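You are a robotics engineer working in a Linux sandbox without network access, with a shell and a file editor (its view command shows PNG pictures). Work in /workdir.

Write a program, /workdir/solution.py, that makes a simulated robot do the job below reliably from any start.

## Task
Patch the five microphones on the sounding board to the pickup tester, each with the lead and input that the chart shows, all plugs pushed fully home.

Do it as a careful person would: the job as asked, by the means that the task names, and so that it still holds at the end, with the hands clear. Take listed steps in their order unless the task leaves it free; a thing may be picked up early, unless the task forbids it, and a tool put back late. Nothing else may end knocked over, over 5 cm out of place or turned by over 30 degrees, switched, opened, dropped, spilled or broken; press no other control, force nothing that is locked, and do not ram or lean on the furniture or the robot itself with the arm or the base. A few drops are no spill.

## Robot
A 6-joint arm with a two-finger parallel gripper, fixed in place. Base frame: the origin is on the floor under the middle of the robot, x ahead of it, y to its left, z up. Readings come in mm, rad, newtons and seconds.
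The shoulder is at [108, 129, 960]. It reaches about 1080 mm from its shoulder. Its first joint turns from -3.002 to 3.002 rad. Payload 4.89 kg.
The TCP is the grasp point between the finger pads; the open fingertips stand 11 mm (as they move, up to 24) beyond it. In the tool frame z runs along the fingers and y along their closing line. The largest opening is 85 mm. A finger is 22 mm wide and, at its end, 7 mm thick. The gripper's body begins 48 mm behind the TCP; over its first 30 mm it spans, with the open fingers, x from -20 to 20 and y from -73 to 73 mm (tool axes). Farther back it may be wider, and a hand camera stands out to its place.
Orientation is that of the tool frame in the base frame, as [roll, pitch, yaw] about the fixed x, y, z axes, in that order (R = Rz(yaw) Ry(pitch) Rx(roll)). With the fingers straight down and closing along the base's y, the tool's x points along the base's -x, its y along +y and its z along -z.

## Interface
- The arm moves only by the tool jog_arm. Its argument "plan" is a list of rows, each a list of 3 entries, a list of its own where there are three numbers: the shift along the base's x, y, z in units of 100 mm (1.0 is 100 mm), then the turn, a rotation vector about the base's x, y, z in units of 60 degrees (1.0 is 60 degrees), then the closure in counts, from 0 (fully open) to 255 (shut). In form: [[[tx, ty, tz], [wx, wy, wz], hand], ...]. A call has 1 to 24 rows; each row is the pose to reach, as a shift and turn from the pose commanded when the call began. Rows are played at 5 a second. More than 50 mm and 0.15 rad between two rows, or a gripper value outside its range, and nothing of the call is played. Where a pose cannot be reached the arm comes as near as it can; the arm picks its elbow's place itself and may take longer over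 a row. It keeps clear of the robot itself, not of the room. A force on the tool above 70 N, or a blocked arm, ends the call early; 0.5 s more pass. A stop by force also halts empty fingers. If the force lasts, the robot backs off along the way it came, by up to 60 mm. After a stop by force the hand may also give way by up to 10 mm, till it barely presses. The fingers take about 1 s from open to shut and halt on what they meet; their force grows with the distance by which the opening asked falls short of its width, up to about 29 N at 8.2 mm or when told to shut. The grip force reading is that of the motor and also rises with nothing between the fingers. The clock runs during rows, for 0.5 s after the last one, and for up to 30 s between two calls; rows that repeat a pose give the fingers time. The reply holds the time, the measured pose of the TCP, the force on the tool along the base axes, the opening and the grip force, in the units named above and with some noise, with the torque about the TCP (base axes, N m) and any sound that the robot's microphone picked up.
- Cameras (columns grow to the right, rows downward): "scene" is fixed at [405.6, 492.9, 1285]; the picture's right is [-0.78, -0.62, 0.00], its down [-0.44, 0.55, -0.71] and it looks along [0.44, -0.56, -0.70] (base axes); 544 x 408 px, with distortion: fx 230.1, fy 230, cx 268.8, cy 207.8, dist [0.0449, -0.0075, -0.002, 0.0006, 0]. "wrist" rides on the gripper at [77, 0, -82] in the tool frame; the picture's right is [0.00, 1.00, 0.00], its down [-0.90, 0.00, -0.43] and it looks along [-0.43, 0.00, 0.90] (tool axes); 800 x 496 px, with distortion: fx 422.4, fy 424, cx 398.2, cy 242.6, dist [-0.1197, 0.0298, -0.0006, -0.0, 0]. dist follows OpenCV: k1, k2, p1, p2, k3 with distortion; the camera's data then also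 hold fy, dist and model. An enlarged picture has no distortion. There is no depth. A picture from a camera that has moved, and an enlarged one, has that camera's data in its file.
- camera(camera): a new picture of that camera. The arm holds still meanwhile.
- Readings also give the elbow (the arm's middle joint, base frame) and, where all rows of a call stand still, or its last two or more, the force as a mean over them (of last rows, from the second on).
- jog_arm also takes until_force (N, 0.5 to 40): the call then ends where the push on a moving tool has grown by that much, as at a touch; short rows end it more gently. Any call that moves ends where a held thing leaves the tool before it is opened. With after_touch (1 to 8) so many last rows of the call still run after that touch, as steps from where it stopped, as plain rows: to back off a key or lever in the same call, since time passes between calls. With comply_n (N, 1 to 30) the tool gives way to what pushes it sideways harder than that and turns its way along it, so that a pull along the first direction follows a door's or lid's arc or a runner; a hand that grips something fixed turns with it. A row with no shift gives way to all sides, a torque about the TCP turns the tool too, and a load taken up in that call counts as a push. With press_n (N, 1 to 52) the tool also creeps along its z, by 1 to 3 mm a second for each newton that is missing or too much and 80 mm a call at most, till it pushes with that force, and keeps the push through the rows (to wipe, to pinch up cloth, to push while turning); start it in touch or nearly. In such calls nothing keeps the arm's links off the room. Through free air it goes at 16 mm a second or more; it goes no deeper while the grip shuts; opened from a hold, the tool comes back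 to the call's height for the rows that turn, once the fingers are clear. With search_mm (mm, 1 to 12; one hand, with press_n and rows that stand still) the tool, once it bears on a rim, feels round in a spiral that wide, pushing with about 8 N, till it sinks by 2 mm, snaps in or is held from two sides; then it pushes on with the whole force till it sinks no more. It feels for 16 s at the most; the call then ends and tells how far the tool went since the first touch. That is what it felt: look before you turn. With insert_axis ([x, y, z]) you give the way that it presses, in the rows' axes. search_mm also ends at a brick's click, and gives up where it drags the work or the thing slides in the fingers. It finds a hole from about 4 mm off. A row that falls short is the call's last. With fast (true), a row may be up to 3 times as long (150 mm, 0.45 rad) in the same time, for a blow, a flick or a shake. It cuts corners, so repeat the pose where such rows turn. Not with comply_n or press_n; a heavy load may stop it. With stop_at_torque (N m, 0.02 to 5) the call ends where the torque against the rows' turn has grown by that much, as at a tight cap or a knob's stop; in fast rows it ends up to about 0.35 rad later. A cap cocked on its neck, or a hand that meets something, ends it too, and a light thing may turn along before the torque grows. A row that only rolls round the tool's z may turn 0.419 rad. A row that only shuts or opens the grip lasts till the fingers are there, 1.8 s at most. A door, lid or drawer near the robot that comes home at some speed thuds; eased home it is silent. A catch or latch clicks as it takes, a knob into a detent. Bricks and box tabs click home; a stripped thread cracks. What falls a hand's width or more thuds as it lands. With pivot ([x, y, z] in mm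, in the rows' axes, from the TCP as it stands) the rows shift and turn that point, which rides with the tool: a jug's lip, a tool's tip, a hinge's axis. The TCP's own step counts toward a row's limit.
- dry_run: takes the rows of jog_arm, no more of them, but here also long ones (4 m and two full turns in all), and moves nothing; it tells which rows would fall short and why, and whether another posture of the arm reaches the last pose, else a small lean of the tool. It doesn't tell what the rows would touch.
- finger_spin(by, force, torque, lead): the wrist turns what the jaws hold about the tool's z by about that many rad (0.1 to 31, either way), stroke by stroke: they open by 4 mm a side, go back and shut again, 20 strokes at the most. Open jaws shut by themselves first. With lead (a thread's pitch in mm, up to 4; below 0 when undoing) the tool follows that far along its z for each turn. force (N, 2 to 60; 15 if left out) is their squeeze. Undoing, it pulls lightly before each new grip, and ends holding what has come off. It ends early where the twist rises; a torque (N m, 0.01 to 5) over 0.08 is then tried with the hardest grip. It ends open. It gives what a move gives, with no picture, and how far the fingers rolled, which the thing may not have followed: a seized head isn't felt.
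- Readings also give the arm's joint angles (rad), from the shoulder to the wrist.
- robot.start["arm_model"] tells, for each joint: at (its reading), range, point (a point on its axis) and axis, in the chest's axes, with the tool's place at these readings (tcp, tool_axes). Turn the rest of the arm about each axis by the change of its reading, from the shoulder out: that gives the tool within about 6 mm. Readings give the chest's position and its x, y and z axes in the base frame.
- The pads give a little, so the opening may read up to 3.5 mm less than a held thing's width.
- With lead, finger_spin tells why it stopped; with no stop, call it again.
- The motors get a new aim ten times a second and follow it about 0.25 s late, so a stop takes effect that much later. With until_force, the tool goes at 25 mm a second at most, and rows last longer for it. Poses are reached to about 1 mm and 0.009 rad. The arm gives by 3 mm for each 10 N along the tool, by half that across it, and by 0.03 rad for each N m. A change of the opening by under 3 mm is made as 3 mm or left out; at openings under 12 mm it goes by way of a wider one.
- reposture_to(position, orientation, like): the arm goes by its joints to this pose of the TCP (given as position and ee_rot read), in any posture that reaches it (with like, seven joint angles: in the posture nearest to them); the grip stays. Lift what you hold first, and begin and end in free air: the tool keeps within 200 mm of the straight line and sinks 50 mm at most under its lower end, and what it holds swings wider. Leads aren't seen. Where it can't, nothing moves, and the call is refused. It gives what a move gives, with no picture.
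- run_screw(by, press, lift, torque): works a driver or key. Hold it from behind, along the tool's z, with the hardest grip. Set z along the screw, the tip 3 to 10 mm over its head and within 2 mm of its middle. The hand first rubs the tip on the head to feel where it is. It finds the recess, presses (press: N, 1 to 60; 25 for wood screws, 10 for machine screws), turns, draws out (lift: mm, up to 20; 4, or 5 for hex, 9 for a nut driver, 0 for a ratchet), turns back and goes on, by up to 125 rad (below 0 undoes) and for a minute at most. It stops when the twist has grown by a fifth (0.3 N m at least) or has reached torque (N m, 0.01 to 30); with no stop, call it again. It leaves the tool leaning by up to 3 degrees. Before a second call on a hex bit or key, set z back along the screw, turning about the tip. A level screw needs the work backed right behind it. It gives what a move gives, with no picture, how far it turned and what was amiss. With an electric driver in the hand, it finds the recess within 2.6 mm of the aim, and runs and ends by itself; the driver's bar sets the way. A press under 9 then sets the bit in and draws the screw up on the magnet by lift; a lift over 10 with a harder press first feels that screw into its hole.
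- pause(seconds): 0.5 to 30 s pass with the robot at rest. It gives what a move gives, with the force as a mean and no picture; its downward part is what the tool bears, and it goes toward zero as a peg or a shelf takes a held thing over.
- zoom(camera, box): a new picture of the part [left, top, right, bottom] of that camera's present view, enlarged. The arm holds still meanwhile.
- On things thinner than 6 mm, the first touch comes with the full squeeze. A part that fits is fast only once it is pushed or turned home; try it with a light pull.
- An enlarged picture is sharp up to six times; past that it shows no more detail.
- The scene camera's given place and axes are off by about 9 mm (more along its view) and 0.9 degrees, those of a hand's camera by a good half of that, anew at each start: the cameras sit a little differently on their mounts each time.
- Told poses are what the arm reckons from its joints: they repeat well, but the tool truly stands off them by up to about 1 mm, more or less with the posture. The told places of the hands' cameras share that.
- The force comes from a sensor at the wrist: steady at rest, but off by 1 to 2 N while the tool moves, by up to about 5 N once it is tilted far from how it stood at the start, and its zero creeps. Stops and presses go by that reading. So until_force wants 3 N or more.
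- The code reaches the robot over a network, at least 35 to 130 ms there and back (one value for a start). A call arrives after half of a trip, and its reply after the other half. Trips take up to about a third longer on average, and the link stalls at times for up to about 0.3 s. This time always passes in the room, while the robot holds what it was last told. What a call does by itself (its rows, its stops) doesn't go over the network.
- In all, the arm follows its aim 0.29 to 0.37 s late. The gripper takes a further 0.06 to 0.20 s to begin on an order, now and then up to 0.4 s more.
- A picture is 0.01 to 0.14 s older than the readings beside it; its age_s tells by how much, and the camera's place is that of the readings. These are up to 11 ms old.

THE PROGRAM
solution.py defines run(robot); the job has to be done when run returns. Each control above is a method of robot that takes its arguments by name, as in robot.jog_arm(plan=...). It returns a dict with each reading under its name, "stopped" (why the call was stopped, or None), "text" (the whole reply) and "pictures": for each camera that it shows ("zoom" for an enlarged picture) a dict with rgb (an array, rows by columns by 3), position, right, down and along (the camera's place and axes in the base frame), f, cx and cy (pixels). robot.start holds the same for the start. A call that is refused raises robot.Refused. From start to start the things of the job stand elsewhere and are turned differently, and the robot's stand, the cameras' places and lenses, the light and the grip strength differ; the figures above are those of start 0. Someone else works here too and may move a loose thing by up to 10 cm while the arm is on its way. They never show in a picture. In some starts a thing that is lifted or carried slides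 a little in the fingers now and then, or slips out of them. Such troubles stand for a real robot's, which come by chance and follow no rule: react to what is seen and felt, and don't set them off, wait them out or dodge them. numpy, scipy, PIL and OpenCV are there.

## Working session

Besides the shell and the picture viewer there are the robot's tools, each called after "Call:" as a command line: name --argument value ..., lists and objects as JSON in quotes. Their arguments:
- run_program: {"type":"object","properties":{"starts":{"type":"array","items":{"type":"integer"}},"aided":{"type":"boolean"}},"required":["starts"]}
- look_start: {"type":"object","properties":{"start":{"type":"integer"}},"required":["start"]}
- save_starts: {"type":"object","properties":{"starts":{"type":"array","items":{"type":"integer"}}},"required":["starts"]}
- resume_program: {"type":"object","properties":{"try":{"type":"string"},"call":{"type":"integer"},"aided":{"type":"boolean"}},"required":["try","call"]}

Start 0 reads:
time: 0.0
position: [584.4, -51.2, 1048.2]
ee_rot: [-3.141, 0.0, -3.142]
ft_force: [0.0, 0.0, 0.0]
torque: [0.0, 0.0, 0.0]
width: 85.1
gripper_force: 0.1
joint angles: [-0.354, 0.068, 0.0, 1.745, 1.813, 1.571, -0.354]
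elbow: [89.3, -3.0, 1384.1]
chest position: [0.1, 0.0, 960.1]
chest axes: [[1.0, 0.0002, 0.0], [-0.0002, 1.0, 0.0], [0.0, 0.0, 1.0]]
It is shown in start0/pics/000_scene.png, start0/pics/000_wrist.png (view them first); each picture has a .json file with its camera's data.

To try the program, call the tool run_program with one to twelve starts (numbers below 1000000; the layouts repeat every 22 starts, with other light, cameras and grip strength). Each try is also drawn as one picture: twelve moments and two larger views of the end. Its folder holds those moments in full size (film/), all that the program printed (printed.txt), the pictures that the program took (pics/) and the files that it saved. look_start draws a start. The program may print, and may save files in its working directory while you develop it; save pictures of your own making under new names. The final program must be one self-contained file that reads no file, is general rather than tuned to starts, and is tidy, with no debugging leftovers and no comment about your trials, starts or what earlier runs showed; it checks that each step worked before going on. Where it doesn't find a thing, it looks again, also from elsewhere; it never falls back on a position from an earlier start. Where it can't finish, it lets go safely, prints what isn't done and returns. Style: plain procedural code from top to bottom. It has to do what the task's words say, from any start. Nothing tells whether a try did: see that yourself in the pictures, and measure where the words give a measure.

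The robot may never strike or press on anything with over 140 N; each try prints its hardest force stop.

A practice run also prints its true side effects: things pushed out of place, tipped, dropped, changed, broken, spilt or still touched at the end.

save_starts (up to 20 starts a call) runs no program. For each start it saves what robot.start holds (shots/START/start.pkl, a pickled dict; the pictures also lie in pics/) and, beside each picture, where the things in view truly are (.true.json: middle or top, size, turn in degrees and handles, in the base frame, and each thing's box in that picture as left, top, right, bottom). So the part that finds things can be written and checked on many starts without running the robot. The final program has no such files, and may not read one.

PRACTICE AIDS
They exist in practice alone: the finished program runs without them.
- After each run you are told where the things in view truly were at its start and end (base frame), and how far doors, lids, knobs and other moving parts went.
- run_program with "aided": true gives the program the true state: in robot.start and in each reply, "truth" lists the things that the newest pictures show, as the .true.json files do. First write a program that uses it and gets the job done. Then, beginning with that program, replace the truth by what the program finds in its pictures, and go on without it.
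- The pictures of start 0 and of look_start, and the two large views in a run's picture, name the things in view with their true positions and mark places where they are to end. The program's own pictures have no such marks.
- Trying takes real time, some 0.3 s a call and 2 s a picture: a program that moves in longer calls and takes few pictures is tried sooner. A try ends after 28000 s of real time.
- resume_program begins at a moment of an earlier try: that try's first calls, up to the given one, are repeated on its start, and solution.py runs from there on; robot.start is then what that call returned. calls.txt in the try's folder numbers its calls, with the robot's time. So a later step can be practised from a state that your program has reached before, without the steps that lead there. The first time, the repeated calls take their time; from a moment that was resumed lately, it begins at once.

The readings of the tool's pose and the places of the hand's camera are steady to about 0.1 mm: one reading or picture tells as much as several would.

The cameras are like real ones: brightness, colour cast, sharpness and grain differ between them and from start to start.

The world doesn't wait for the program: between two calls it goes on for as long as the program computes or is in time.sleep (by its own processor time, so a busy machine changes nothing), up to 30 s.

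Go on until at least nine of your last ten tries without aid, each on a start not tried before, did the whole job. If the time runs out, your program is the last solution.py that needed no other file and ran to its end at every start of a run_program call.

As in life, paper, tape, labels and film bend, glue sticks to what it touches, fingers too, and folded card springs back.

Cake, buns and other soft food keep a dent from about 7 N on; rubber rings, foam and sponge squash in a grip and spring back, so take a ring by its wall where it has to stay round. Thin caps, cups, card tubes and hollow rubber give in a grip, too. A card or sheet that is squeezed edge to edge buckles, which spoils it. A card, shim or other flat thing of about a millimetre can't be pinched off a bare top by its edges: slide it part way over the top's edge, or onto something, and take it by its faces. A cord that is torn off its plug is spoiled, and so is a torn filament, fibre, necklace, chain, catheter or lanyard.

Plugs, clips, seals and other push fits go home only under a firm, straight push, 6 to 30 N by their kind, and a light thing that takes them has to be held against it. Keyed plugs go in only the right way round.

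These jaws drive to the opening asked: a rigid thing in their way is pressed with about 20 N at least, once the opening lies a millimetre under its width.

```bash
cd /workdir; ls -laR . | head -50; cat start0/pics/*.json; nproc; free -g; python3 -c "import cv2, scipy, numpy, sys; print(cv2.__version__, scipy.__version__, numpy.__version__, sys.version)"; pip list 2>/dev/null
```

```text
.:
total 16
drwxr-xr-x  4 agent agent 4096 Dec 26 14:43 .
drwxr-xr-x 22 root  root  4096 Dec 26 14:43 ..
drwxr-xr-x  2 agent agent 4096 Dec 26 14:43 pics
drwxr-xr-x  3 agent agent 4096 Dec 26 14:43 start0

./pics:
total 8
drwxr-xr-x 2 agent agent 4096 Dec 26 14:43 .
drwxr-xr-x 4 agent agent 4096 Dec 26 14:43 ..

./start0:
total 12
drwxr-xr-x 3 agent agent 4096 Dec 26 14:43 .
drwxr-xr-x 4 agent agent 4096 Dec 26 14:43 ..
drwxr-xr-x 2 agent agent 4096 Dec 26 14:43 pics

./start0/pics:
total 864
drwxr-xr-x 2 agent agent   4096 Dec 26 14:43 .
drwxr-xr-x 3 agent agent   4096 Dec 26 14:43 ..
-rw-r--r-- 1 agent agent    275 Jan  1  1970 000_scene.json
-rw-r--r-- 1 agent agent 325168 Jan  1  1970 000_scene.png
-rw-r--r-- 1 agent agent    270 Jan  1  1970 000_wrist.json
-rw-r--r-- 1 agent agent 538724 Jan  1  1970 000_wrist.png
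{"position": [405.6, 492.9, 1285.0], "right": [-0.7817, -0.6237, 0.0], "down": [-0.4374, 0.5482, -0.7129], "along": [0.4446, -0.5572, -0.7013], "f": 230.1, "cx": 268.8, "cy": 207.8, "fy": 230.0, "dist": [0.0449, -0.0075, -0.002, 0.0006, 0], "model": "radial", "age_s": 0.115}{"position": [507.4, -52.5, 1129.6], "right": [-0.0014, 1.0, 0.0003], "down": [0.9024, 0.0012, 0.4311], "along": [0.4311, 0.0009, -0.9024], "f": 422.4, "cx": 398.2, "cy": 242.6, "fy": 424.0, "dist": [-0.1197, 0.0298, -0.0006, -0.0, 0], "model": "radial", "age_s": 0.114}2
               total        used        free      shared  buff/cache   available
Mem:               3           0           3           0           0           3
Swap:              0           0           0
4.12.0 1.16.1 2.3.5 3.13.15 (main, Aug  5 2026, 12:25:43) [GCC 15.3.0]
```

View /workdir/start0/pics/000_scene.png

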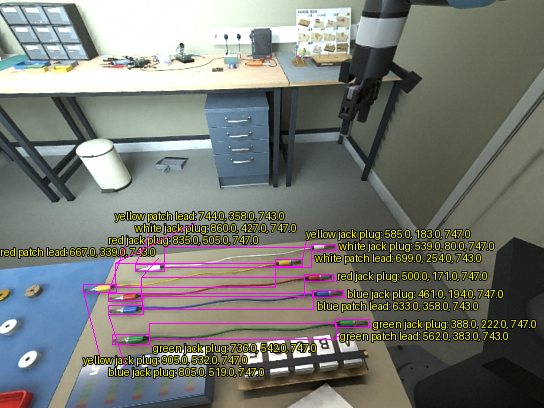

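View /workdir/start0/pics/000_wrist.png

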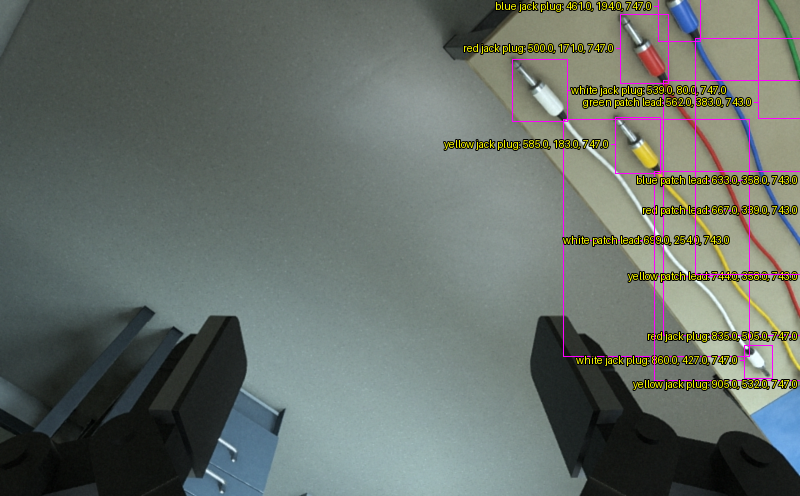

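Call:
save_starts --starts '[0,1,2,3,4,5,6,7,8,9,10,11,12,13,14,15,16,17,18,19]'

```text
shots/0: start.pkl, pics/000_scene.true.json, pics/000_wrist.true.json
shots/1: start.pkl, pics/000_scene.true.json, pics/000_wrist.true.json
shots/2: start.pkl, pics/000_scene.true.json, pics/000_wrist.true.json
shots/3: start.pkl, pics/000_scene.true.json, pics/000_wrist.true.json
shots/4: start.pkl, pics/000_scene.true.json, pics/000_wrist.true.json
shots/5: start.pkl, pics/000_scene.true.json, pics/000_wrist.true.json
shots/6: start.pkl, pics/000_scene.true.json, pics/000_wrist.true.json
shots/7: start.pkl, pics/000_scene.true.json, pics/000_wrist.true.json
shots/8: start.pkl, pics/000_scene.true.json, pics/000_wrist.true.json
shots/9: start.pkl, pics/000_scene.true.json, pics/000_wrist.true.json
shots/10: start.pkl, pics/000_scene.true.json, pics/000_wrist.true.json
shots/11: start.pkl, pics/000_scene.true.json, pics/000_wrist.true.json
shots/12: start.pkl, pics/000_scene.true.json, pics/000_wrist.true.json
shots/13: start.pkl, pics/000_scene.true.json, pics/000_wrist.true.json
shots/14: start.pkl, pics/000_scene.true.json, pics/000_wrist.true.json
shots/15: start.pkl, pics/000_scene.true.json, pics/000_wrist.true.json
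shots/16: start.pkl, pics/000_scene.true.json, pics/000_wrist.true.json
shots/17: start.pkl, pics/000_scene.true.json, pics/000_wrist.true.json
shots/18: start.pkl, pics/000_scene.true.json, pics/000_wrist.true.json
shots/19: start.pkl, pics/000_scene.true.json, pics/000_wrist.true.json
```

Call:
look_start --start 1

```text
time: 0.0
position: [540.0, 78.9, 1076.3]
ee_rot: [3.14, 0.0, 3.142]
ft_force: [0.0, 0.0, 0.0]
torque: [0.0, 0.0, 0.0]
width: 85.2
gripper_force: 0.0
joint angles: [-0.117, -0.044, 0.0, 1.784, 1.74, 1.571, -0.117]
elbow: [42.1, 9.2, 1384.9]
chest position: [-0.0, 0.1, 960.1]
chest axes: [[1.0, 0.0002, 0.0], [-0.0002, 1.0, 0.0], [0.0, 0.0, 1.0]]
pictures: runs/002_start1/pics/000_scene.png, runs/002_start1/pics/000_wrist.png
```

```bash
cd /workdir; cat shots/0/pics/000_scene.true.json; echo; cat shots/1/pics/000_scene.true.json; echo; python3 -c "
import pickle
d=pickle.load(open('shots/0/start.pkl','rb'))
for k,v in d.items():
    if k=='pictures':
        for c,p in v.items(): print(c,{a:(b if a!='rgb' else b.shape) for a,b in p.items()})
    else: print(k,repr(v))
"
```

```text
{"time_s": 0.0, "things": [{"name": "red patch lead", "centre": [667.0, 339.0, 743.0], "corners": [[524.0, 195.0, 747.0], [810.0, 481.0, 747.0], [810.0, 481.0, 747.0], [524.0, 195.0, 747.0]], "top_z": 747.0, "box": [141, 277, 304, 296]}, {"name": "red jack plug", "centre": [500.0, 171.0, 747.0], "size": [14.0, 14.0, 73.0], "yaw": -49.0, "tilt": 90, "foot_top_z": [740.0, 754.0], "box": [304, 274, 333, 281]}, {"name": "red jack plug", "centre": [835.0, 505.0, 747.0], "size": [14.0, 14.0, 73.0], "yaw": -49.0, "tilt": 90, "foot_top_z": [740.0, 754.0], "box": [108, 293, 141, 301]}, {"name": "white patch lead", "centre": [699.0, 254.0, 743.0], "corners": [[562.0, 105.0, 747.0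], [837.0, 402.0, 747.0], [837.0, 402.0, 747.0], [562.0, 105.0, 747.0]], "top_z": 747.0, "box": [164, 247, 311, 267]}, {"name": "white jack plug", "centre": [539.0, 80.0, 747.0], "size": [14.0, 14.0, 73.0], "yaw": -47.0, "tilt": 90, "foot_top_z": [740.0, 754.0], "box": [311, 244, 335, 250]}, {"name": "white jack plug", "centre": [860.0, 427.0, 747.0], "size": [14.0, 14.0, 73.0], "yaw": -47.0, "tilt": 90, "foot_top_z": [740.0, 754.0], "box": [135, 264, 164, 271]}, {"name": "green patch lead", "centre": [562.0, 383.0, 743.0], "corners": [[711.0, 519.0, 747.0], [711.0, 519.0, 747.0], [414.0, 245.0, 747.0], [414.0, 245.0, 747.0]], "top_z": 747.0, "box": [149, 323, 336, 339]}, {"name": "green jack plug", "centre": [388.0, 222.0, 747.0], "size": [14.0, 14.0, 73.0], "yaw": -52.0, "tilt": 90, "foot_top_z": [740.0, 754.0], "box": [335, 319, 369, 327]}, {"name": "green jack plug", "centre": [736.0, 542.0, 747.0], "size": [14.0, 14.0, 73.0], "yaw": -51.0, "tilt": 90, "foot_top_z": [740.0, 754.0], "box": [112, 334, 149, 344]}, {"name": "yellow patch lead", "centre": [744.0, 358.0, 743.0], "corners": [[609.0, 209.0, 747.0], [882.0, 507.0, 747.0], [882.0, 507.0, 747.0], [609.0, 209.0, 747.0]], "top_z": 747.0, "box": [115, 263, 275, 287]}, {"name": "yellow jack plug", "centre": [585.0, 183.0, 747.0], "size": [14.0, 14.0, 73.0], "yaw": -47.0, "tilt": 90, "foot_top_z": [740.0, 754.0], "box": [275, 259, 302, 266]}, {"name": "yellow jack plug", "centre": [905.0, 532.0, 747.0], "size": [14.0, 14.0, 73.0], "yaw": -46.0, "tilt": 90, "foot_top_z": [740.0, 754.0], "box": [83, 284, 116, 292]}, {"name": "blue patch lead", "centre": [633.0, 358.0, 743.0], "corners": [[780.0, 496.0, 747.0], [780.0, 496.0, 747.0], [487.0, 218.0, 747.0], [487.0, 218.0, 747.0]], "top_z": 747.0, "box": [142, 293, 313,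 309]}, {"name": "blue jack plug", "centre": [461.0, 194.0, 747.0], "size": [14.0, 14.0, 73.0], "yaw": -51.0, "tilt": 90, "foot_top_z": [740.0, 754.0], "box": [312, 290, 343, 297]}, {"name": "blue jack plug", "centre": [805.0, 519.0, 747.0], "size": [14.0, 14.0, 73.0], "yaw": -50.0, "tilt": 90, "foot_top_z": [740.0, 754.0], "box": [108, 305, 143, 314]}]}
{"time_s": 0.0, "things": [{"name": "red patch lead", "centre": [699.0, 366.0, 743.0], "corners": [[556.0, 223.0, 747.0], [843.0, 508.0, 747.0], [843.0, 508.0, 747.0], [556.0, 223.0, 747.0]], "top_z": 747.0, "box": [116, 295, 295, 308]}, {"name": "red jack plug", "centre": [532.0, 199.0, 747.0], "size": [14.0, 14.0, 73.0], "yaw": -49.0, "tilt": 90, "foot_top_z": [740.0, 754.0], "box": [294, 291, 326, 299]}, {"name": "red jack plug", "centre": [867.0, 533.0, 747.0], "size": [14.0, 14.0, 73.0], "yaw": -49.0, "tilt": 90, "foot_top_z": [740.0, 754.0], "box": [80, 302, 117, 311]}, {"name": "white patch lead", "centre": [736.0, 277.0, 743.0], "corners": [[595.0, 132.0, 747.0], [878.0, 420.0, 747.0], [878.0, 420.0, 747.0], [595.0, 132.0, 747.0]], "top_z": 747.0, "box": [146, 261, 304, 273]}, {"name": "white jack plug", "centre": [571.0, 107.0, 747.0], "size": [14.0, 14.0, 73.0], "yaw": -49.0, "tilt": 90, "foot_top_z": [740.0, 754.0], "box": [304, 259, 331, 265]}, {"name": "white jack plug", "centre": [902.0, 445.0, 747.0], "size": [14.0, 14.0, 73.0], "yaw": -48.0, "tilt": 90, "foot_top_z": [740.0, 754.0], "box": [115, 268, 146, 275]}, {"name": "green patch lead", "centre": [597.0, 412.0, 743.0], "corners": [[453.0, 271.0, 747.0], [743.0, 552.0, 747.0], [743.0, 552.0, 747.0], [453.0, 271.0, 747.0]], "top_z": 747.0, "box": [115, 344, 322, 358]}, {"name": "green jack plug", "centre": [428.0, 247.0, 747.0], "size": [14.0, 14.0, 73.0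], "yaw": -50.0, "tilt": 90, "foot_top_z": [740.0, 754.0], "box": [321, 340, 358, 349]}, {"name": "green jack plug", "centre": [767.0, 576.0, 747.0], "size": [14.0, 14.0, 73.0], "yaw": -50.0, "tilt": 90, "foot_top_z": [740.0, 754.0], "box": [74, 351, 116, 362]}, {"name": "yellow patch lead", "centre": [704.0, 315.0, 743.0], "corners": [[853.0, 451.0, 747.0], [853.0, 451.0, 747.0], [556.0, 177.0, 747.0], [556.0, 177.0, 747.0]], "top_z": 747.0, "box": [139, 281, 306, 288]}, {"name": "yellow jack plug", "centre": [531.0, 154.0, 747.0], "size": [14.0, 14.0, 73.0], "yaw": -51.0, "tilt": 90, "foot_top_z": [740.0, 754.0], "box": [306, 279, 336, 285]}, {"name": "yellow jack plug", "centre": [878.0, 475.0, 747.0], "size": [14.0, 14.0, 73.0], "yaw": -51.0, "tilt": 90, "foot_top_z": [740.0, 754.0], "box": [107, 282, 140, 289]}, {"name": "blue patch lead", "centre": [667.0, 398.0, 743.0], "corners": [[528.0, 251.0, 747.0], [807.0, 543.0, 747.0], [807.0, 543.0, 747.0], [528.0, 251.0, 747.0]], "top_z": 747.0, "box": [106, 311, 297, 330]}, {"name": "blue jack plug", "centre": [504.0, 226.0, 747.0], "size": [14.0, 14.0, 73.0], "yaw": -48.0, "tilt": 90, "foot_top_z": [740.0, 754.0], "box": [297, 308, 330, 316]}, {"name": "blue jack plug", "centre": [831.0, 568.0, 747.0], "size": [14.0, 14.0, 73.0], "yaw": -48.0, "tilt": 90, "foot_top_z": [740.0, 754.0], "box": [67, 326, 107, 335]}]}
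stopped None
text 'time: 0.0\nposition: [584.4, -51.2, 1048.2]\nee_rot: [-3.141, 0.0, -3.142]\nft_force: [0.0, 0.0, 0.0]\ntorque: [0.0, 0.0, 0.0]\nwidth: 85.1\ngripper_force: 0.1\njoint angles: [-0.354, 0.068, 0.0, 1.745, 1.813, 1.571, -0.354]\nelbow: [89.3, -3.0, 1384.1]\nchest position: [0.1, 0.0, 960.1]\nchest axes: [[1.0, 0.0002, 0.0], [-0.0002, 1.0, 0.0], [0.0, 0.0, 1.0]]'
time 0.0
position [584.4, -51.2, 1048.2]
ee_rot [-3.141, 0.0, -3.142]
ft_force [0.0, 0.0, 0.0]
torque [0.0, 0.0, 0.0]
width 85.1
gripper_force 0.1
joint angles [-0.354, 0.068, 0.0, 1.745, 1.813, 1.571, -0.354]
elbow [89.3, -3.0, 1384.1]
chest position [0.1, 0.0, 960.1]
chest axes [[1.0, 0.0002, 0.0], [-0.0002, 1.0, 0.0], [0.0, 0.0, 1.0]]
scene {'position': array([ 405.6,  492.9, 1285. ]), 'right': array([-0.7817, -0.6237,  0.    ]), 'down': array([-0.4374,  0.5482, -0.7129]), 'along': array([ 0.4446, -0.5572, -0.7013]), 'f': 230.1, 'cx': 268.8, 'cy': 207.8, 'fy': 230.0, 'dist': array([ 0.0449, -0.0075, -0.002 ,  0.0006,  0.    ]), 'model': 'radial', 'age_s': 0.115, 'rgb': (408, 544, 3)}
wrist {'position': array([ 507.4,  -52.5, 1129.6]), 'right': array([-1.4e-03,  1.0e+00,  3.0e-04]), 'down': array([0.9024, 0.0012, 0.4311]), 'along': array([ 4.311e-01,  9.000e-04, -9.024e-01]), 'f': 422.4, 'cx': 398.2, 'cy': 242.6, 'fy': 424.0, 'dist': array([-0.1197,  0.0298, -0.0006, -0.    ,  0.    ]), 'model': 'radial', 'age_s': 0.114, 'rgb': (496, 800, 3)}
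arm_model {'at': [-0.35517, 0.06737, 0.0, 1.74498, 1.81252, 1.57027, -0.35517], 'range': [[-2.96706, 2.96706], [-1.65806, 1.95477], [0.0, 0.0], [0.03491, 2.86234], [-1.15192, 4.76475], [-2.96706, 2.96706], [-3.05433, 3.05433]], 'point': [[60.0, 0.0, 0.0], [108.0, 129.4, 0.0], [108.0, 129.4, 0.0], [89.3, -3.4, 424.0], [446.2, -135.8, 330.2], [490.3, -16.7, 330.2], [584.1, -51.4, 230.2]], 'axis': [[0.0, 0.0, 1.0], [0.3477, 0.9376, 0.0], [0.0, 0.0, 0.0], [0.3477, 0.9376, 0.0], [-0.3477, -0.9376, 0.0], [-0.9376, 0.3477, -0.0002], [0.0003, 0.0004, -1.0]], 'slides': [False, False, False, False, False, False, False], 'tcp': [584.1, -51.4, 88.2], 'tool_axes': [[-1.0, 0.0001, -0.0003], [0.0001, 1.0, 0.0004], [0.0003, 0.0004, -1.0]]}
```

```bash
cd /workdir; mkdir -p v; python3 -c "
import pickle,numpy as np,cv2
ims=[]
for s in range(20):
    d=pickle.load(open(f'shots/{s}/start.pkl','rb'))
    p=d['pictures']['scene']
    print(s,d['position'],p['position'],p['along'],p['f'],p['rgb'].shape,d['pictures']['wrist']['f'],d['pictures']['wrist']['rgb'].shape, d['chest position'])
    im=cv2.resize(p['rgb'],(544,408)); cv2.putText(im,str(s),(5,25),0,1,(255,0,0),2); ims.append(im)
for k in range(2):
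  a=ims[k*9:k*9+9]
  cv2.imwrite(f'v/m{k}.png',np.vstack([np.hstack(a[i*3:i*3+3]) for i in range(3)])[...,::-1])
"
```

```text
0 [584.4, -51.2, 1048.2] [ 405.6  492.9 1285. ] [ 0.4446 -0.5572 -0.7013] 230.1 (408, 544, 3) 422.4 (496, 800, 3) [0.1, 0.0, 960.1]
1 [540.0, 78.9, 1076.3] [ 406.4  493.  1285.4] [ 0.4993 -0.5444 -0.6741] 245.5 (408, 544, 3) 422.4 (496, 800, 3) [-0.0, 0.1, 960.1]
2 [335.0, 310.6, 1017.9] [ 397.2 -637.7 1292. ] [-0.2176  0.964  -0.1525] 237.9 (408, 544, 3) 422.4 (496, 800, 3) [-0.0, -0.1, 960.2]
3 [560.4, -10.7, 1100.6] [ 224.8  493.5 1444.1] [ 0.3731 -0.5115 -0.7741] 232.6 (408, 544, 3) 422.4 (496, 800, 3) [0.1, -0.1, 960.1]
4 [205.7, 529.6, 1080.3] [ 400.6  644.  1442.7] [ 0.0468 -0.4767 -0.8778] 239.2 (408, 544, 3) 422.4 (496, 800, 3) [0.1, -0.0, 960.0]
5 [147.5, 414.9, 1087.6] [ 396.9 -489.5 1447.3] [-0.2441  0.8192 -0.519 ] 231.4 (408, 544, 3) 422.4 (496, 800, 3) [-0.2, 0.0, 960.0]
6 [267.7, 499.6, 1045.0] [ 228.3 -491.8 1288.8] [ 0.6492  0.6471 -0.3998] 203.2 (408, 544, 3) 422.4 (496, 800, 3) [0.1, -0.1, 959.9]
7 [418.2, 408.3, 1108.7] [ 398.6 -638.9 1287.8] [-0.1045  0.8673 -0.4866] 253.5 (408, 544, 3) 422.4 (496, 800, 3) [0.0, -0.0, 959.8]
8 [451.5, 364.6, 1020.2] [ 219.4 -489.3 1446.9] [-0.0516  0.8322 -0.552 ] 278.1 (408, 544, 3) 422.4 (496, 800, 3) [-0.1, -0.0, 960.1]
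9 [104.7, 444.7, 1109.6] [ 220.2 -488.6 1288.1] [ 0.0152  0.8879 -0.4599] 280.5 (408, 544, 3) 422.4 (496, 800, 3) [-0.1, -0.0, 960.0]
10 [265.5, 494.4, 1052.9] [ 406.  -639.5 1290. ] [ 0.4696  0.8256 -0.3127] 202.7 (408, 544, 3) 422.4 (496, 800, 3) [-0.0, -0.1, 959.9]
11 [313.1, 545.9, 1037.2] [ 395.3 -640.7 1446.6] [-0.3685  0.7281 -0.578 ] 212.8 (408, 544, 3) 422.4 (496, 800, 3) [0.1, 0.1, 960.0]
12 [415.4, 398.1, 1087.6] [ 222.1 -489.4 1447.1] [ 0.1668  0.8263 -0.538 ] 198.6 (408, 544, 3) 422.4 (496, 800, 3) [-0.1, 0.0, 960.0]
13 [405.7, 266.5, 1096.2] [ 406.4 -641.8 1286.6] [ 0.5031  0.6409 -0.5798] 208.5 (408, 544, 3) 422.4 (496, 800, 3) [-0.1, -0.1, 960.0]
14 [594.3, 124.7, 1036.0] [ 407.5 -640.8 1289.2] [ 0.5825  0.7249 -0.3678] 236.8 (408, 544, 3) 422.4 (496, 800, 3) [0.1, -0.1, 960.0]
15 [560.3, -25.4, 1085.7] [ 228.1  496.9 1444.5] [ 0.6273 -0.2495 -0.7378] 261.6 (408, 544, 3) 422.4 (496, 800, 3) [-0.1, 0.0, 959.9]
16 [502.6, 208.0, 1044.5] [ 223.8 -480.4 1280.5] [ 0.1519  0.812  -0.5635] 245.4 (408, 544, 3) 422.4 (496, 800, 3) [-0.1, -0.0, 960.1]
17 [223.8, 586.6, 1080.6] [ 401.5 -637.8 1450.6] [ 0.1162  0.9583 -0.2612] 233.9 (408, 544, 3) 422.4 (496, 800, 3) [-0.2, 0.1, 960.1]
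18 [529.0, 185.7, 1088.5] [ 398.6 -488.9 1287.8] [-0.1144  0.8696 -0.4804] 253.8 (408, 544, 3) 422.4 (496, 800, 3) [-0.2, 0.1, 960.1]
19 [216.9, 541.1, 1031.6] [ 402.5 -639.9 1446.6] [ 0.1923  0.7926 -0.5786] 232.0 (408, 544, 3) 422.4 (496, 800, 3) [0.1, 0.1, 960.0]
```

View /workdir/v/m0.png

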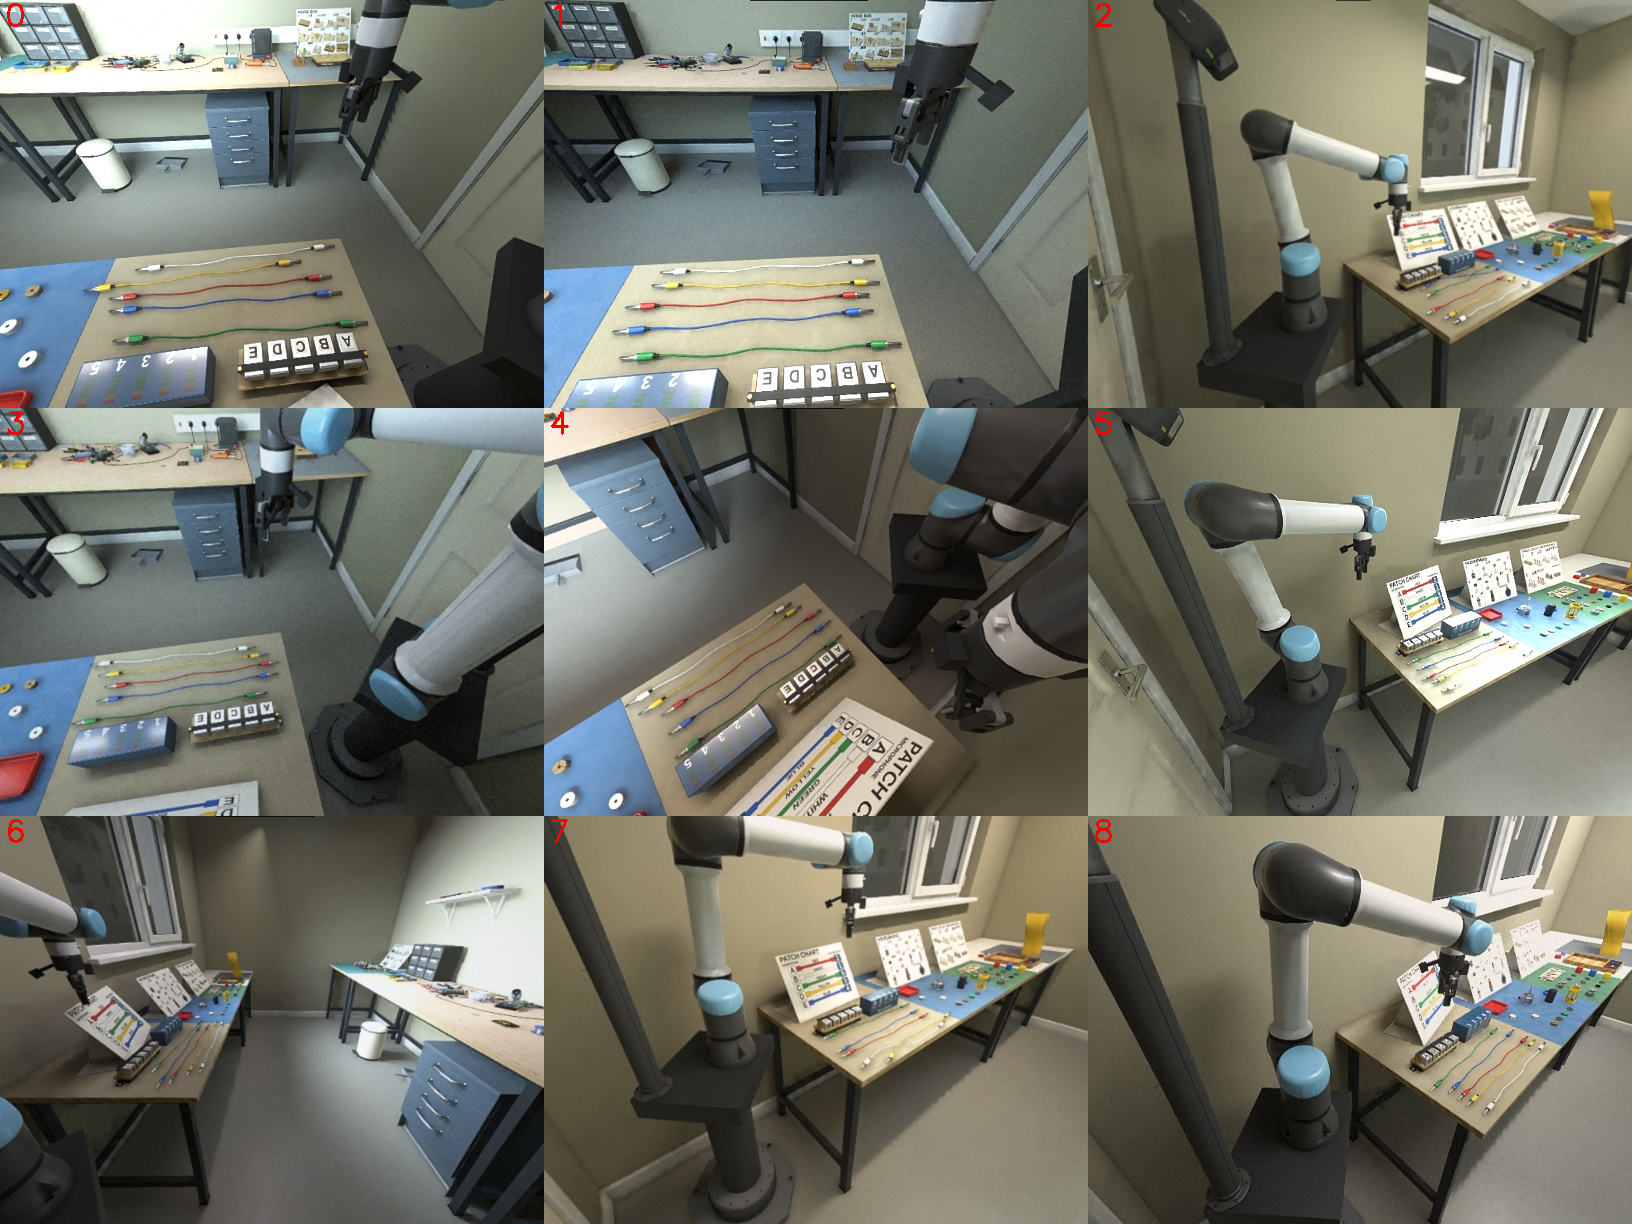

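View /workdir/v/m1.png

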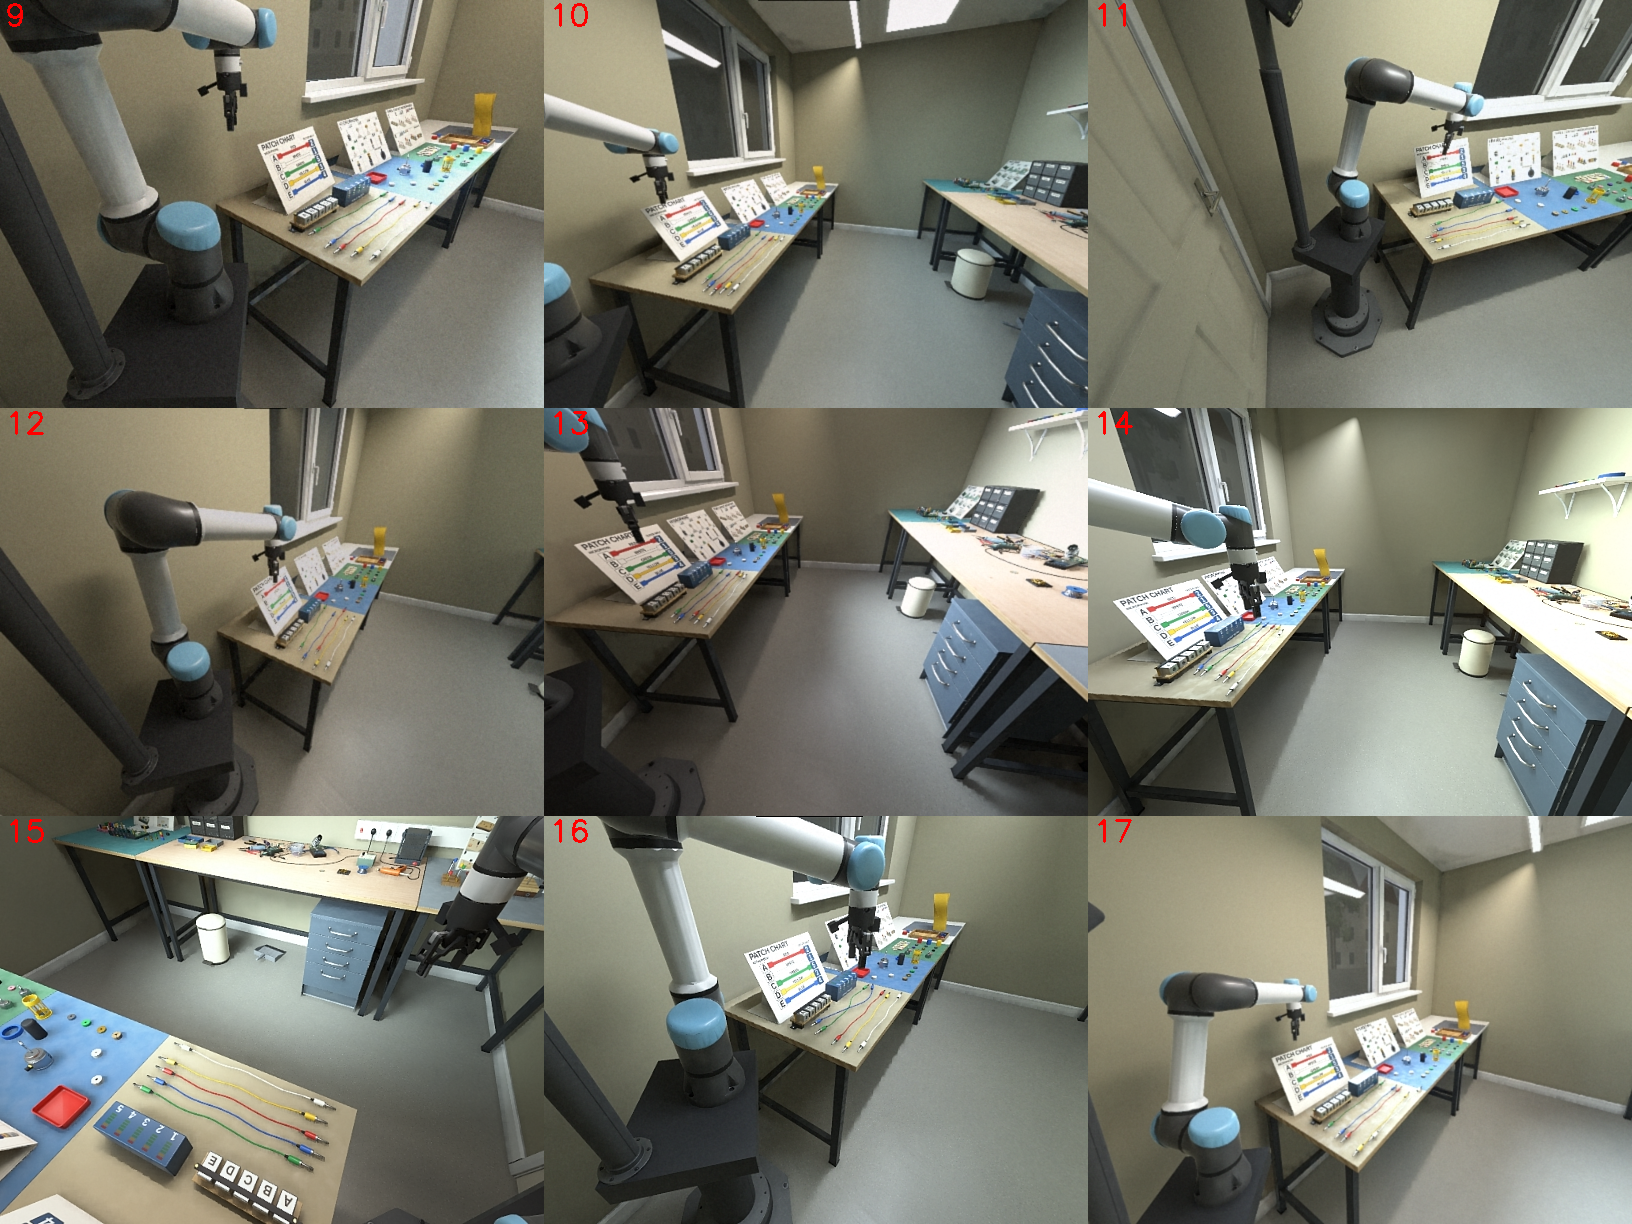

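```bash
cd /workdir; python3 -c "
import json
t=json.load(open('shots/5/pics/000_scene.true.json'))
for x in t['things']: print(x)
for s in range(20):
    t=json.load(open(f'shots/{s}/pics/000_scene.true.json'))
    print(s,[(x['name'],x.get('centre'),x.get('yaw')) for x in t['things'] if 'lead' not in x['name'] and 'plug' not in x['name']])
for s in range(20):
    t=json.load(open(f'shots/{s}/pics/000_scene.true.json'))
    print(s,[(x['name'][0],[int(v) for v in x.get('centre')[:2]],int(x.get('yaw'))) for x in t['things'] if  'plug' in x['name']])
"
```

```text
{'name': 'red patch lead', 'centre': [649.0, 397.0, 743.0], 'corners': [[505.0, 254.0, 747.0], [793.0, 538.0, 747.0], [793.0, 538.0, 747.0], [505.0, 254.0, 747.0]], 'top_z': 747.0, 'box': [348, 237, 412, 267]}
{'name': 'red jack plug', 'centre': [481.0, 230.0, 747.0], 'size': [14.0, 14.0, 73.0], 'yaw': -50.0, 'tilt': 90, 'foot_top_z': [740.0, 754.0], 'box': [334, 265, 348, 273]}
{'name': 'red jack plug', 'centre': [818.0, 562.0, 747.0], 'size': [14.0, 14.0, 73.0], 'yaw': -49.0, 'tilt': 90, 'foot_top_z': [740.0, 754.0], 'box': [411, 232, 422, 238]}
{'name': 'white patch lead', 'centre': [728.0, 353.0, 743.0], 'corners': [[876.0, 490.0, 747.0], [876.0, 490.0, 747.0], [581.0, 214.0, 747.0], [581.0, 214.0, 747.0]], 'top_z': 747.0, 'box': [368, 247, 435, 278]}
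{'name': 'white jack plug', 'centre': [556.0, 191.0, 747.0], 'size': [14.0, 14.0, 73.0], 'yaw': -51.0, 'tilt': 90, 'foot_top_z': [740.0, 754.0], 'box': [353, 277, 368, 285]}
{'name': 'white jack plug', 'centre': [901.0, 513.0, 747.0], 'size': [14.0, 14.0, 73.0], 'yaw': -51.0, 'tilt': 90, 'foot_top_z': [740.0, 754.0], 'box': [434, 242, 446, 248]}
{'name': 'green patch lead', 'centre': [587.0, 470.0, 743.0], 'corners': [[734.0, 608.0, 747.0], [734.0, 608.0, 747.0], [441.0, 330.0, 747.0], [441.0, 330.0, 747.0]], 'top_z': 747.0, 'box': [333, 227, 395, 251]}
{'name': 'green jack plug', 'centre': [416.0, 307.0, 747.0], 'size': [14.0, 14.0, 73.0], 'yaw': -51.0, 'tilt': 90, 'foot_top_z': [740.0, 754.0], 'box': [318, 250, 333, 257]}
{'name': 'green jack plug', 'centre': [759.0, 632.0, 747.0], 'size': [14.0, 14.0, 73.0], 'yaw': -50.0, 'tilt': 90, 'foot_top_z': [740.0, 754.0], 'box': [395, 223, 405, 228]}
{'name': 'yellow patch lead', 'centre': [687.0, 392.0, 743.0], 'corners': [[545.0, 249.0, 747.0], [831.0, 534.0, 747.0], [831.0, 534.0, 747.0], [545.0, 249.0, 747.0]], 'top_z': 747.0, 'box': [358, 239, 421, 270]}
{'name': 'yellow jack plug', 'centre': [521.0, 225.0, 747.0], 'size': [14.0, 14.0, 73.0], 'yaw': -49.0, 'tilt': 90, 'foot_top_z': [740.0, 754.0], 'box': [343, 268, 358, 276]}
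{'name': 'yellow jack plug', 'centre': [856.0, 559.0, 747.0], 'size': [14.0, 14.0, 73.0], 'yaw': -49.0, 'tilt': 90, 'foot_top_z': [740.0, 754.0], 'box': [421, 235, 431, 240]}
{'name': 'blue patch lead', 'centre': [631.0, 441.0, 743.0], 'corners': [[779.0, 578.0, 747.0], [779.0, 578.0, 747.0], [484.0, 302.0, 747.0], [484.0, 302.0, 747.0]], 'top_z': 747.0, 'box': [342, 231, 406, 258]}
{'name': 'blue jack plug', 'centre': [459.0, 278.0, 747.0], 'size': [14.0, 14.0, 73.0], 'yaw': -51.0, 'tilt': 90, 'foot_top_z': [740.0, 754.0], 'box': [329, 257, 342, 263]}
{'name': 'blue jack plug', 'centre': [804.0, 602.0, 747.0], 'size': [14.0, 14.0, 73.0], 'yaw': -51.0, 'tilt': 90, 'foot_top_z': [740.0, 754.0], 'box': [406, 228, 417, 232]}
{'name': 'patch chart', 'centre': [397.0, 675.0, 873.0], 'size': [420.0, 193.0, 265.0], 'yaw': 56.0, 'tilt': 0, 'foot_top_z': [740.0, 1005.0], 'box': [290, 157, 364, 232]}
0 []
1 []
2 []
3 []
4 [('patch chart', [384.0, 726.0, 873.0], 47.0)]
5 [('patch chart', [397.0, 675.0, 873.0], 56.0)]
6 [('patch chart', [342.0, 669.0, 873.0], 64.0)]
7 [('patch chart', [292.0, 543.0, 873.0], 50.0)]
8 [('patch chart', [456.0, 683.0, 873.0], 61.0)]
9 []
10 [('patch chart', [337.0, 680.0, 873.0], 51.0)]
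11 [('patch chart', [307.0, 721.0, 873.0], 52.0)]
12 [('patch chart', [485.0, 593.0, 873.0], 49.0)]
13 []
14 []
15 []
16 [('patch chart', [335.0, 559.0, 873.0], 45.0)]
17 [('patch chart', [301.0, 590.0, 873.0], 44.0)]
18 []
19 [('patch chart', [345.0, 602.0, 873.0], 56.0)]
0 [('r', [500, 171], -49), ('r', [835, 505], -49), ('w', [539, 80], -47), ('w', [860, 427], -47), ('g', [388, 222], -52), ('g', [736, 542], -51), ('y', [585, 183], -47), ('y', [905, 532], -46), ('b', [461, 194], -51), ('b', [805, 519], -50)]
1 [('r', [532, 199], -49), ('r', [867, 533], -49), ('w', [571, 107], -49), ('w', [902, 445], -48), ('g', [428, 247], -50), ('g', [767, 576], -50), ('y', [531, 154], -51), ('y', [878, 475], -51), ('b', [504, 226], -48), ('b', [831, 568], -48)]
2 [('r', [475, 209], -48), ('r', [804, 548], -48), ('w', [560, 174], -48), ('w', [890, 513], -48), ('g', [479, 330], -44), ('g', [792, 678], -47), ('y', [529, 190], -46), ('y', [845, 542], -46), ('b', [462, 384], -36), ('b', [831, 661], -48)]
3 [('r', [439, 185], -49), ('r', [773, 520], -49), ('w', [538, 182], -51), ('w', [882, 507], -50), ('g', [409, 293], -49), ('g', [744, 628], -49), ('y', [486, 181], -50), ('y', [825, 512], -49), ('b', [418, 222], -49), ('b', [752, 557], -49)]
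4 [('r', [433, 254], -50), ('r', [774, 582], -50), ('w', [540, 239], -50), ('w', [878, 570], -49), ('g', [362, 342], -50), ('g', [701, 671], -49), ('y', [503, 248], -49), ('y', [834, 586], -48), ('b', [399, 294], -50), ('b', [737, 624], -49)]
5 [('r', [481, 230], -50), ('r', [818, 562], -49), ('w', [556, 191], -51), ('w', [901, 513], -51), ('g', [416, 307], -51), ('g', [759, 632], -50), ('y', [521, 225], -49), ('y', [856, 559], -49), ('b', [459, 278], -51), ('b', [804, 602], -51)]
6 [('r', [425, 244], -49), ('r', [760, 578], -49), ('w', [537, 226], -47), ('w', [860, 572], -47), ('g', [405, 363], -53), ('g', [761, 674], -53), ('y', [494, 244], -48), ('y', [820, 587], -47), ('b', [384, 253], -48), ('b', [712, 594], -48)]
7 [('r', [438, 115], -50), ('r', [779, 443], -50), ('w', [494, 62], -32), ('w', [833, 372], -39), ('g', [367, 227], -52), ('g', [716, 547], -51), ('y', [582, 106], 152), ('y', [886, 462], -40), ('b', [420, 142], -48), ('b', [747, 484], -47)]
8 [('r', [530, 194], -49), ('r', [865, 528], -49), ('w', [591, 141], -47), ('w', [915, 485], -47), ('g', [447, 229], -46), ('g', [760, 583], -45), ('y', [550, 169], -49), ('y', [884, 504], -49), ('b', [505, 222], -47), ('b', [824, 571], -46)]
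9 [('r', [451, 262], -50), ('r', [790, 592], -49), ('w', [551, 225], -49), ('w', [883, 563], -48), ('g', [385, 369], -54), ('g', [744, 677], -53), ('y', [501, 245], -50), ('y', [842, 573], -50), ('b', [427, 292], -49), ('b', [761, 627], -49)]
10 [('r', [410, 145], -49), ('r', [745, 479], -49), ('w', [470, 108], -49), ('w', [804, 442], -49), ('g', [385, 235], -45), ('y', [444, 134], -49), ('y', [778, 469], -49), ('b', [389, 180], -48), ('b', [716, 521], -48)]
11 [('r', [376, 187], -49), ('r', [713, 520], -49), ('w', [436, 138], -48), ('w', [763, 480], -47), ('g', [376, 291], -41), ('g', [661, 668], -41), ('y', [398, 165], -50), ('y', [736, 496], -49), ('b', [392, 249], -46), ('b', [710, 599], -46)]
12 [('r', [609, 214], -49), ('r', [942, 549], -49), ('w', [608, 102], -49), ('w', [940, 439], -48), ('g', [534, 255], -44), ('y', [559, 120], -50), ('y', [899, 449], -50), ('b', [522, 177], -48), ('b', [849, 518], -48)]
13 [('r', [472, 282], -50), ('w', [502, 192], -47), ('g', [414, 349], -47), ('g', [735, 697], -46), ('y', [479, 240], -49), ('b', [417, 298], -50), ('b', [754, 629], -49)]
14 [('r', [489, 296], -49), ('r', [820, 634], -48), ('w', [500, 177], -47), ('w', [820, 526], -46), ('g', [451, 365], -44), ('y', [508, 263], -48), ('y', [838, 602], -48), ('b', [430, 394], -36)]
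15 [('r', [417, 302], -49), ('r', [752, 636], -49), ('w', [489, 239], -49), ('w', [824, 573], -49), ('g', [379, 364], -49), ('g', [712, 700], -48), ('y', [461, 280], -47), ('y', [785, 625], -47), ('b', [391, 328], -49), ('b', [726, 662], -49)]
16 [('r', [453, 196], -49), ('r', [787, 530], -49), ('w', [532, 140], -47), ('g', [410, 267], 126), ('g', [730, 609], -49), ('y', [478, 149], -47), ('y', [799, 496], -46), ('b', [403, 323], -53), ('b', [764, 604], 153)]
17 [('r', [451, 197], -49), ('r', [783, 533], -48), ('w', [564, 185], -49), ('g', [379, 277], -48), ('y', [491, 120], -46), ('y', [808, 471], -46), ('b', [427, 222], -49), ('b', [761, 556], -49)]
18 [('r', [418, 151], -47), ('r', [743, 495], -47), ('w', [538, 153], -52), ('w', [862, 491], -48), ('g', [348, 218], -52), ('g', [697, 537], -51), ('y', [451, 100], 128), ('y', [814, 403], -50), ('b', [311, 239], -52), ('b', [662, 557], -51)]
19 [('r', [503, 243], -49), ('w', [521, 161], -50), ('g', [417, 310], -52), ('y', [528, 222], -50), ('b', [439, 262], -52)]
```

Call:
look_start --start 8

```text
time: 0.0
position: [451.5, 364.6, 1020.2]
ee_rot: [-3.141, -0.002, 3.142]
ft_force: [0.0, 0.0, 0.0]
torque: [0.0, 0.0, 0.0]
width: 85.2
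gripper_force: 0.0
joint angles: [0.496, 0.105, 0.0, 1.777, 1.881, 1.571, 0.496]
elbow: [96.1, 27.0, 1382.9]
chest position: [-0.1, -0.0, 960.1]
chest axes: [[1.0, 0.0002, 0.0], [-0.0002, 1.0, 0.0], [0.0, 0.0, 1.0]]
pictures: runs/003_start8/pics/000_scene.png, runs/003_start8/pics/000_wrist.png
```

Call:
save_starts --starts '[20,21,22,23,24,25,26,27,28,29,30,31,32,33,34,35,36,37,38,39]'

```text
shots/20: start.pkl, pics/000_scene.true.json, pics/000_wrist.true.json
shots/21: start.pkl, pics/000_scene.true.json, pics/000_wrist.true.json
shots/22: start.pkl, pics/000_scene.true.json, pics/000_wrist.true.json
shots/23: start.pkl, pics/000_scene.true.json, pics/000_wrist.true.json
shots/24: start.pkl, pics/000_scene.true.json, pics/000_wrist.true.json
shots/25: start.pkl, pics/000_scene.true.json, pics/000_wrist.true.json
shots/26: start.pkl, pics/000_scene.true.json, pics/000_wrist.true.json
shots/27: start.pkl, pics/000_scene.true.json, pics/000_wrist.true.json
shots/28: start.pkl, pics/000_scene.true.json, pics/000_wrist.true.json
shots/29: start.pkl, pics/000_scene.true.json, pics/000_wrist.true.json
shots/30: start.pkl, pics/000_scene.true.json, pics/000_wrist.true.json
shots/31: start.pkl, pics/000_scene.true.json, pics/000_wrist.true.json
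shots/32: start.pkl, pics/000_scene.true.json, pics/000_wrist.true.json
shots/33: start.pkl, pics/000_scene.true.json, pics/000_wrist.true.json
shots/34: start.pkl, pics/000_scene.true.json, pics/000_wrist.true.json
shots/35: start.pkl, pics/000_scene.true.json, pics/000_wrist.true.json
shots/36: start.pkl, pics/000_scene.true.json, pics/000_wrist.true.json
shots/37: start.pkl, pics/000_scene.true.json, pics/000_wrist.true.json
shots/38: start.pkl, pics/000_scene.true.json, pics/000_wrist.true.json
shots/39: start.pkl, pics/000_scene.true.json, pics/000_wrist.true.json
```

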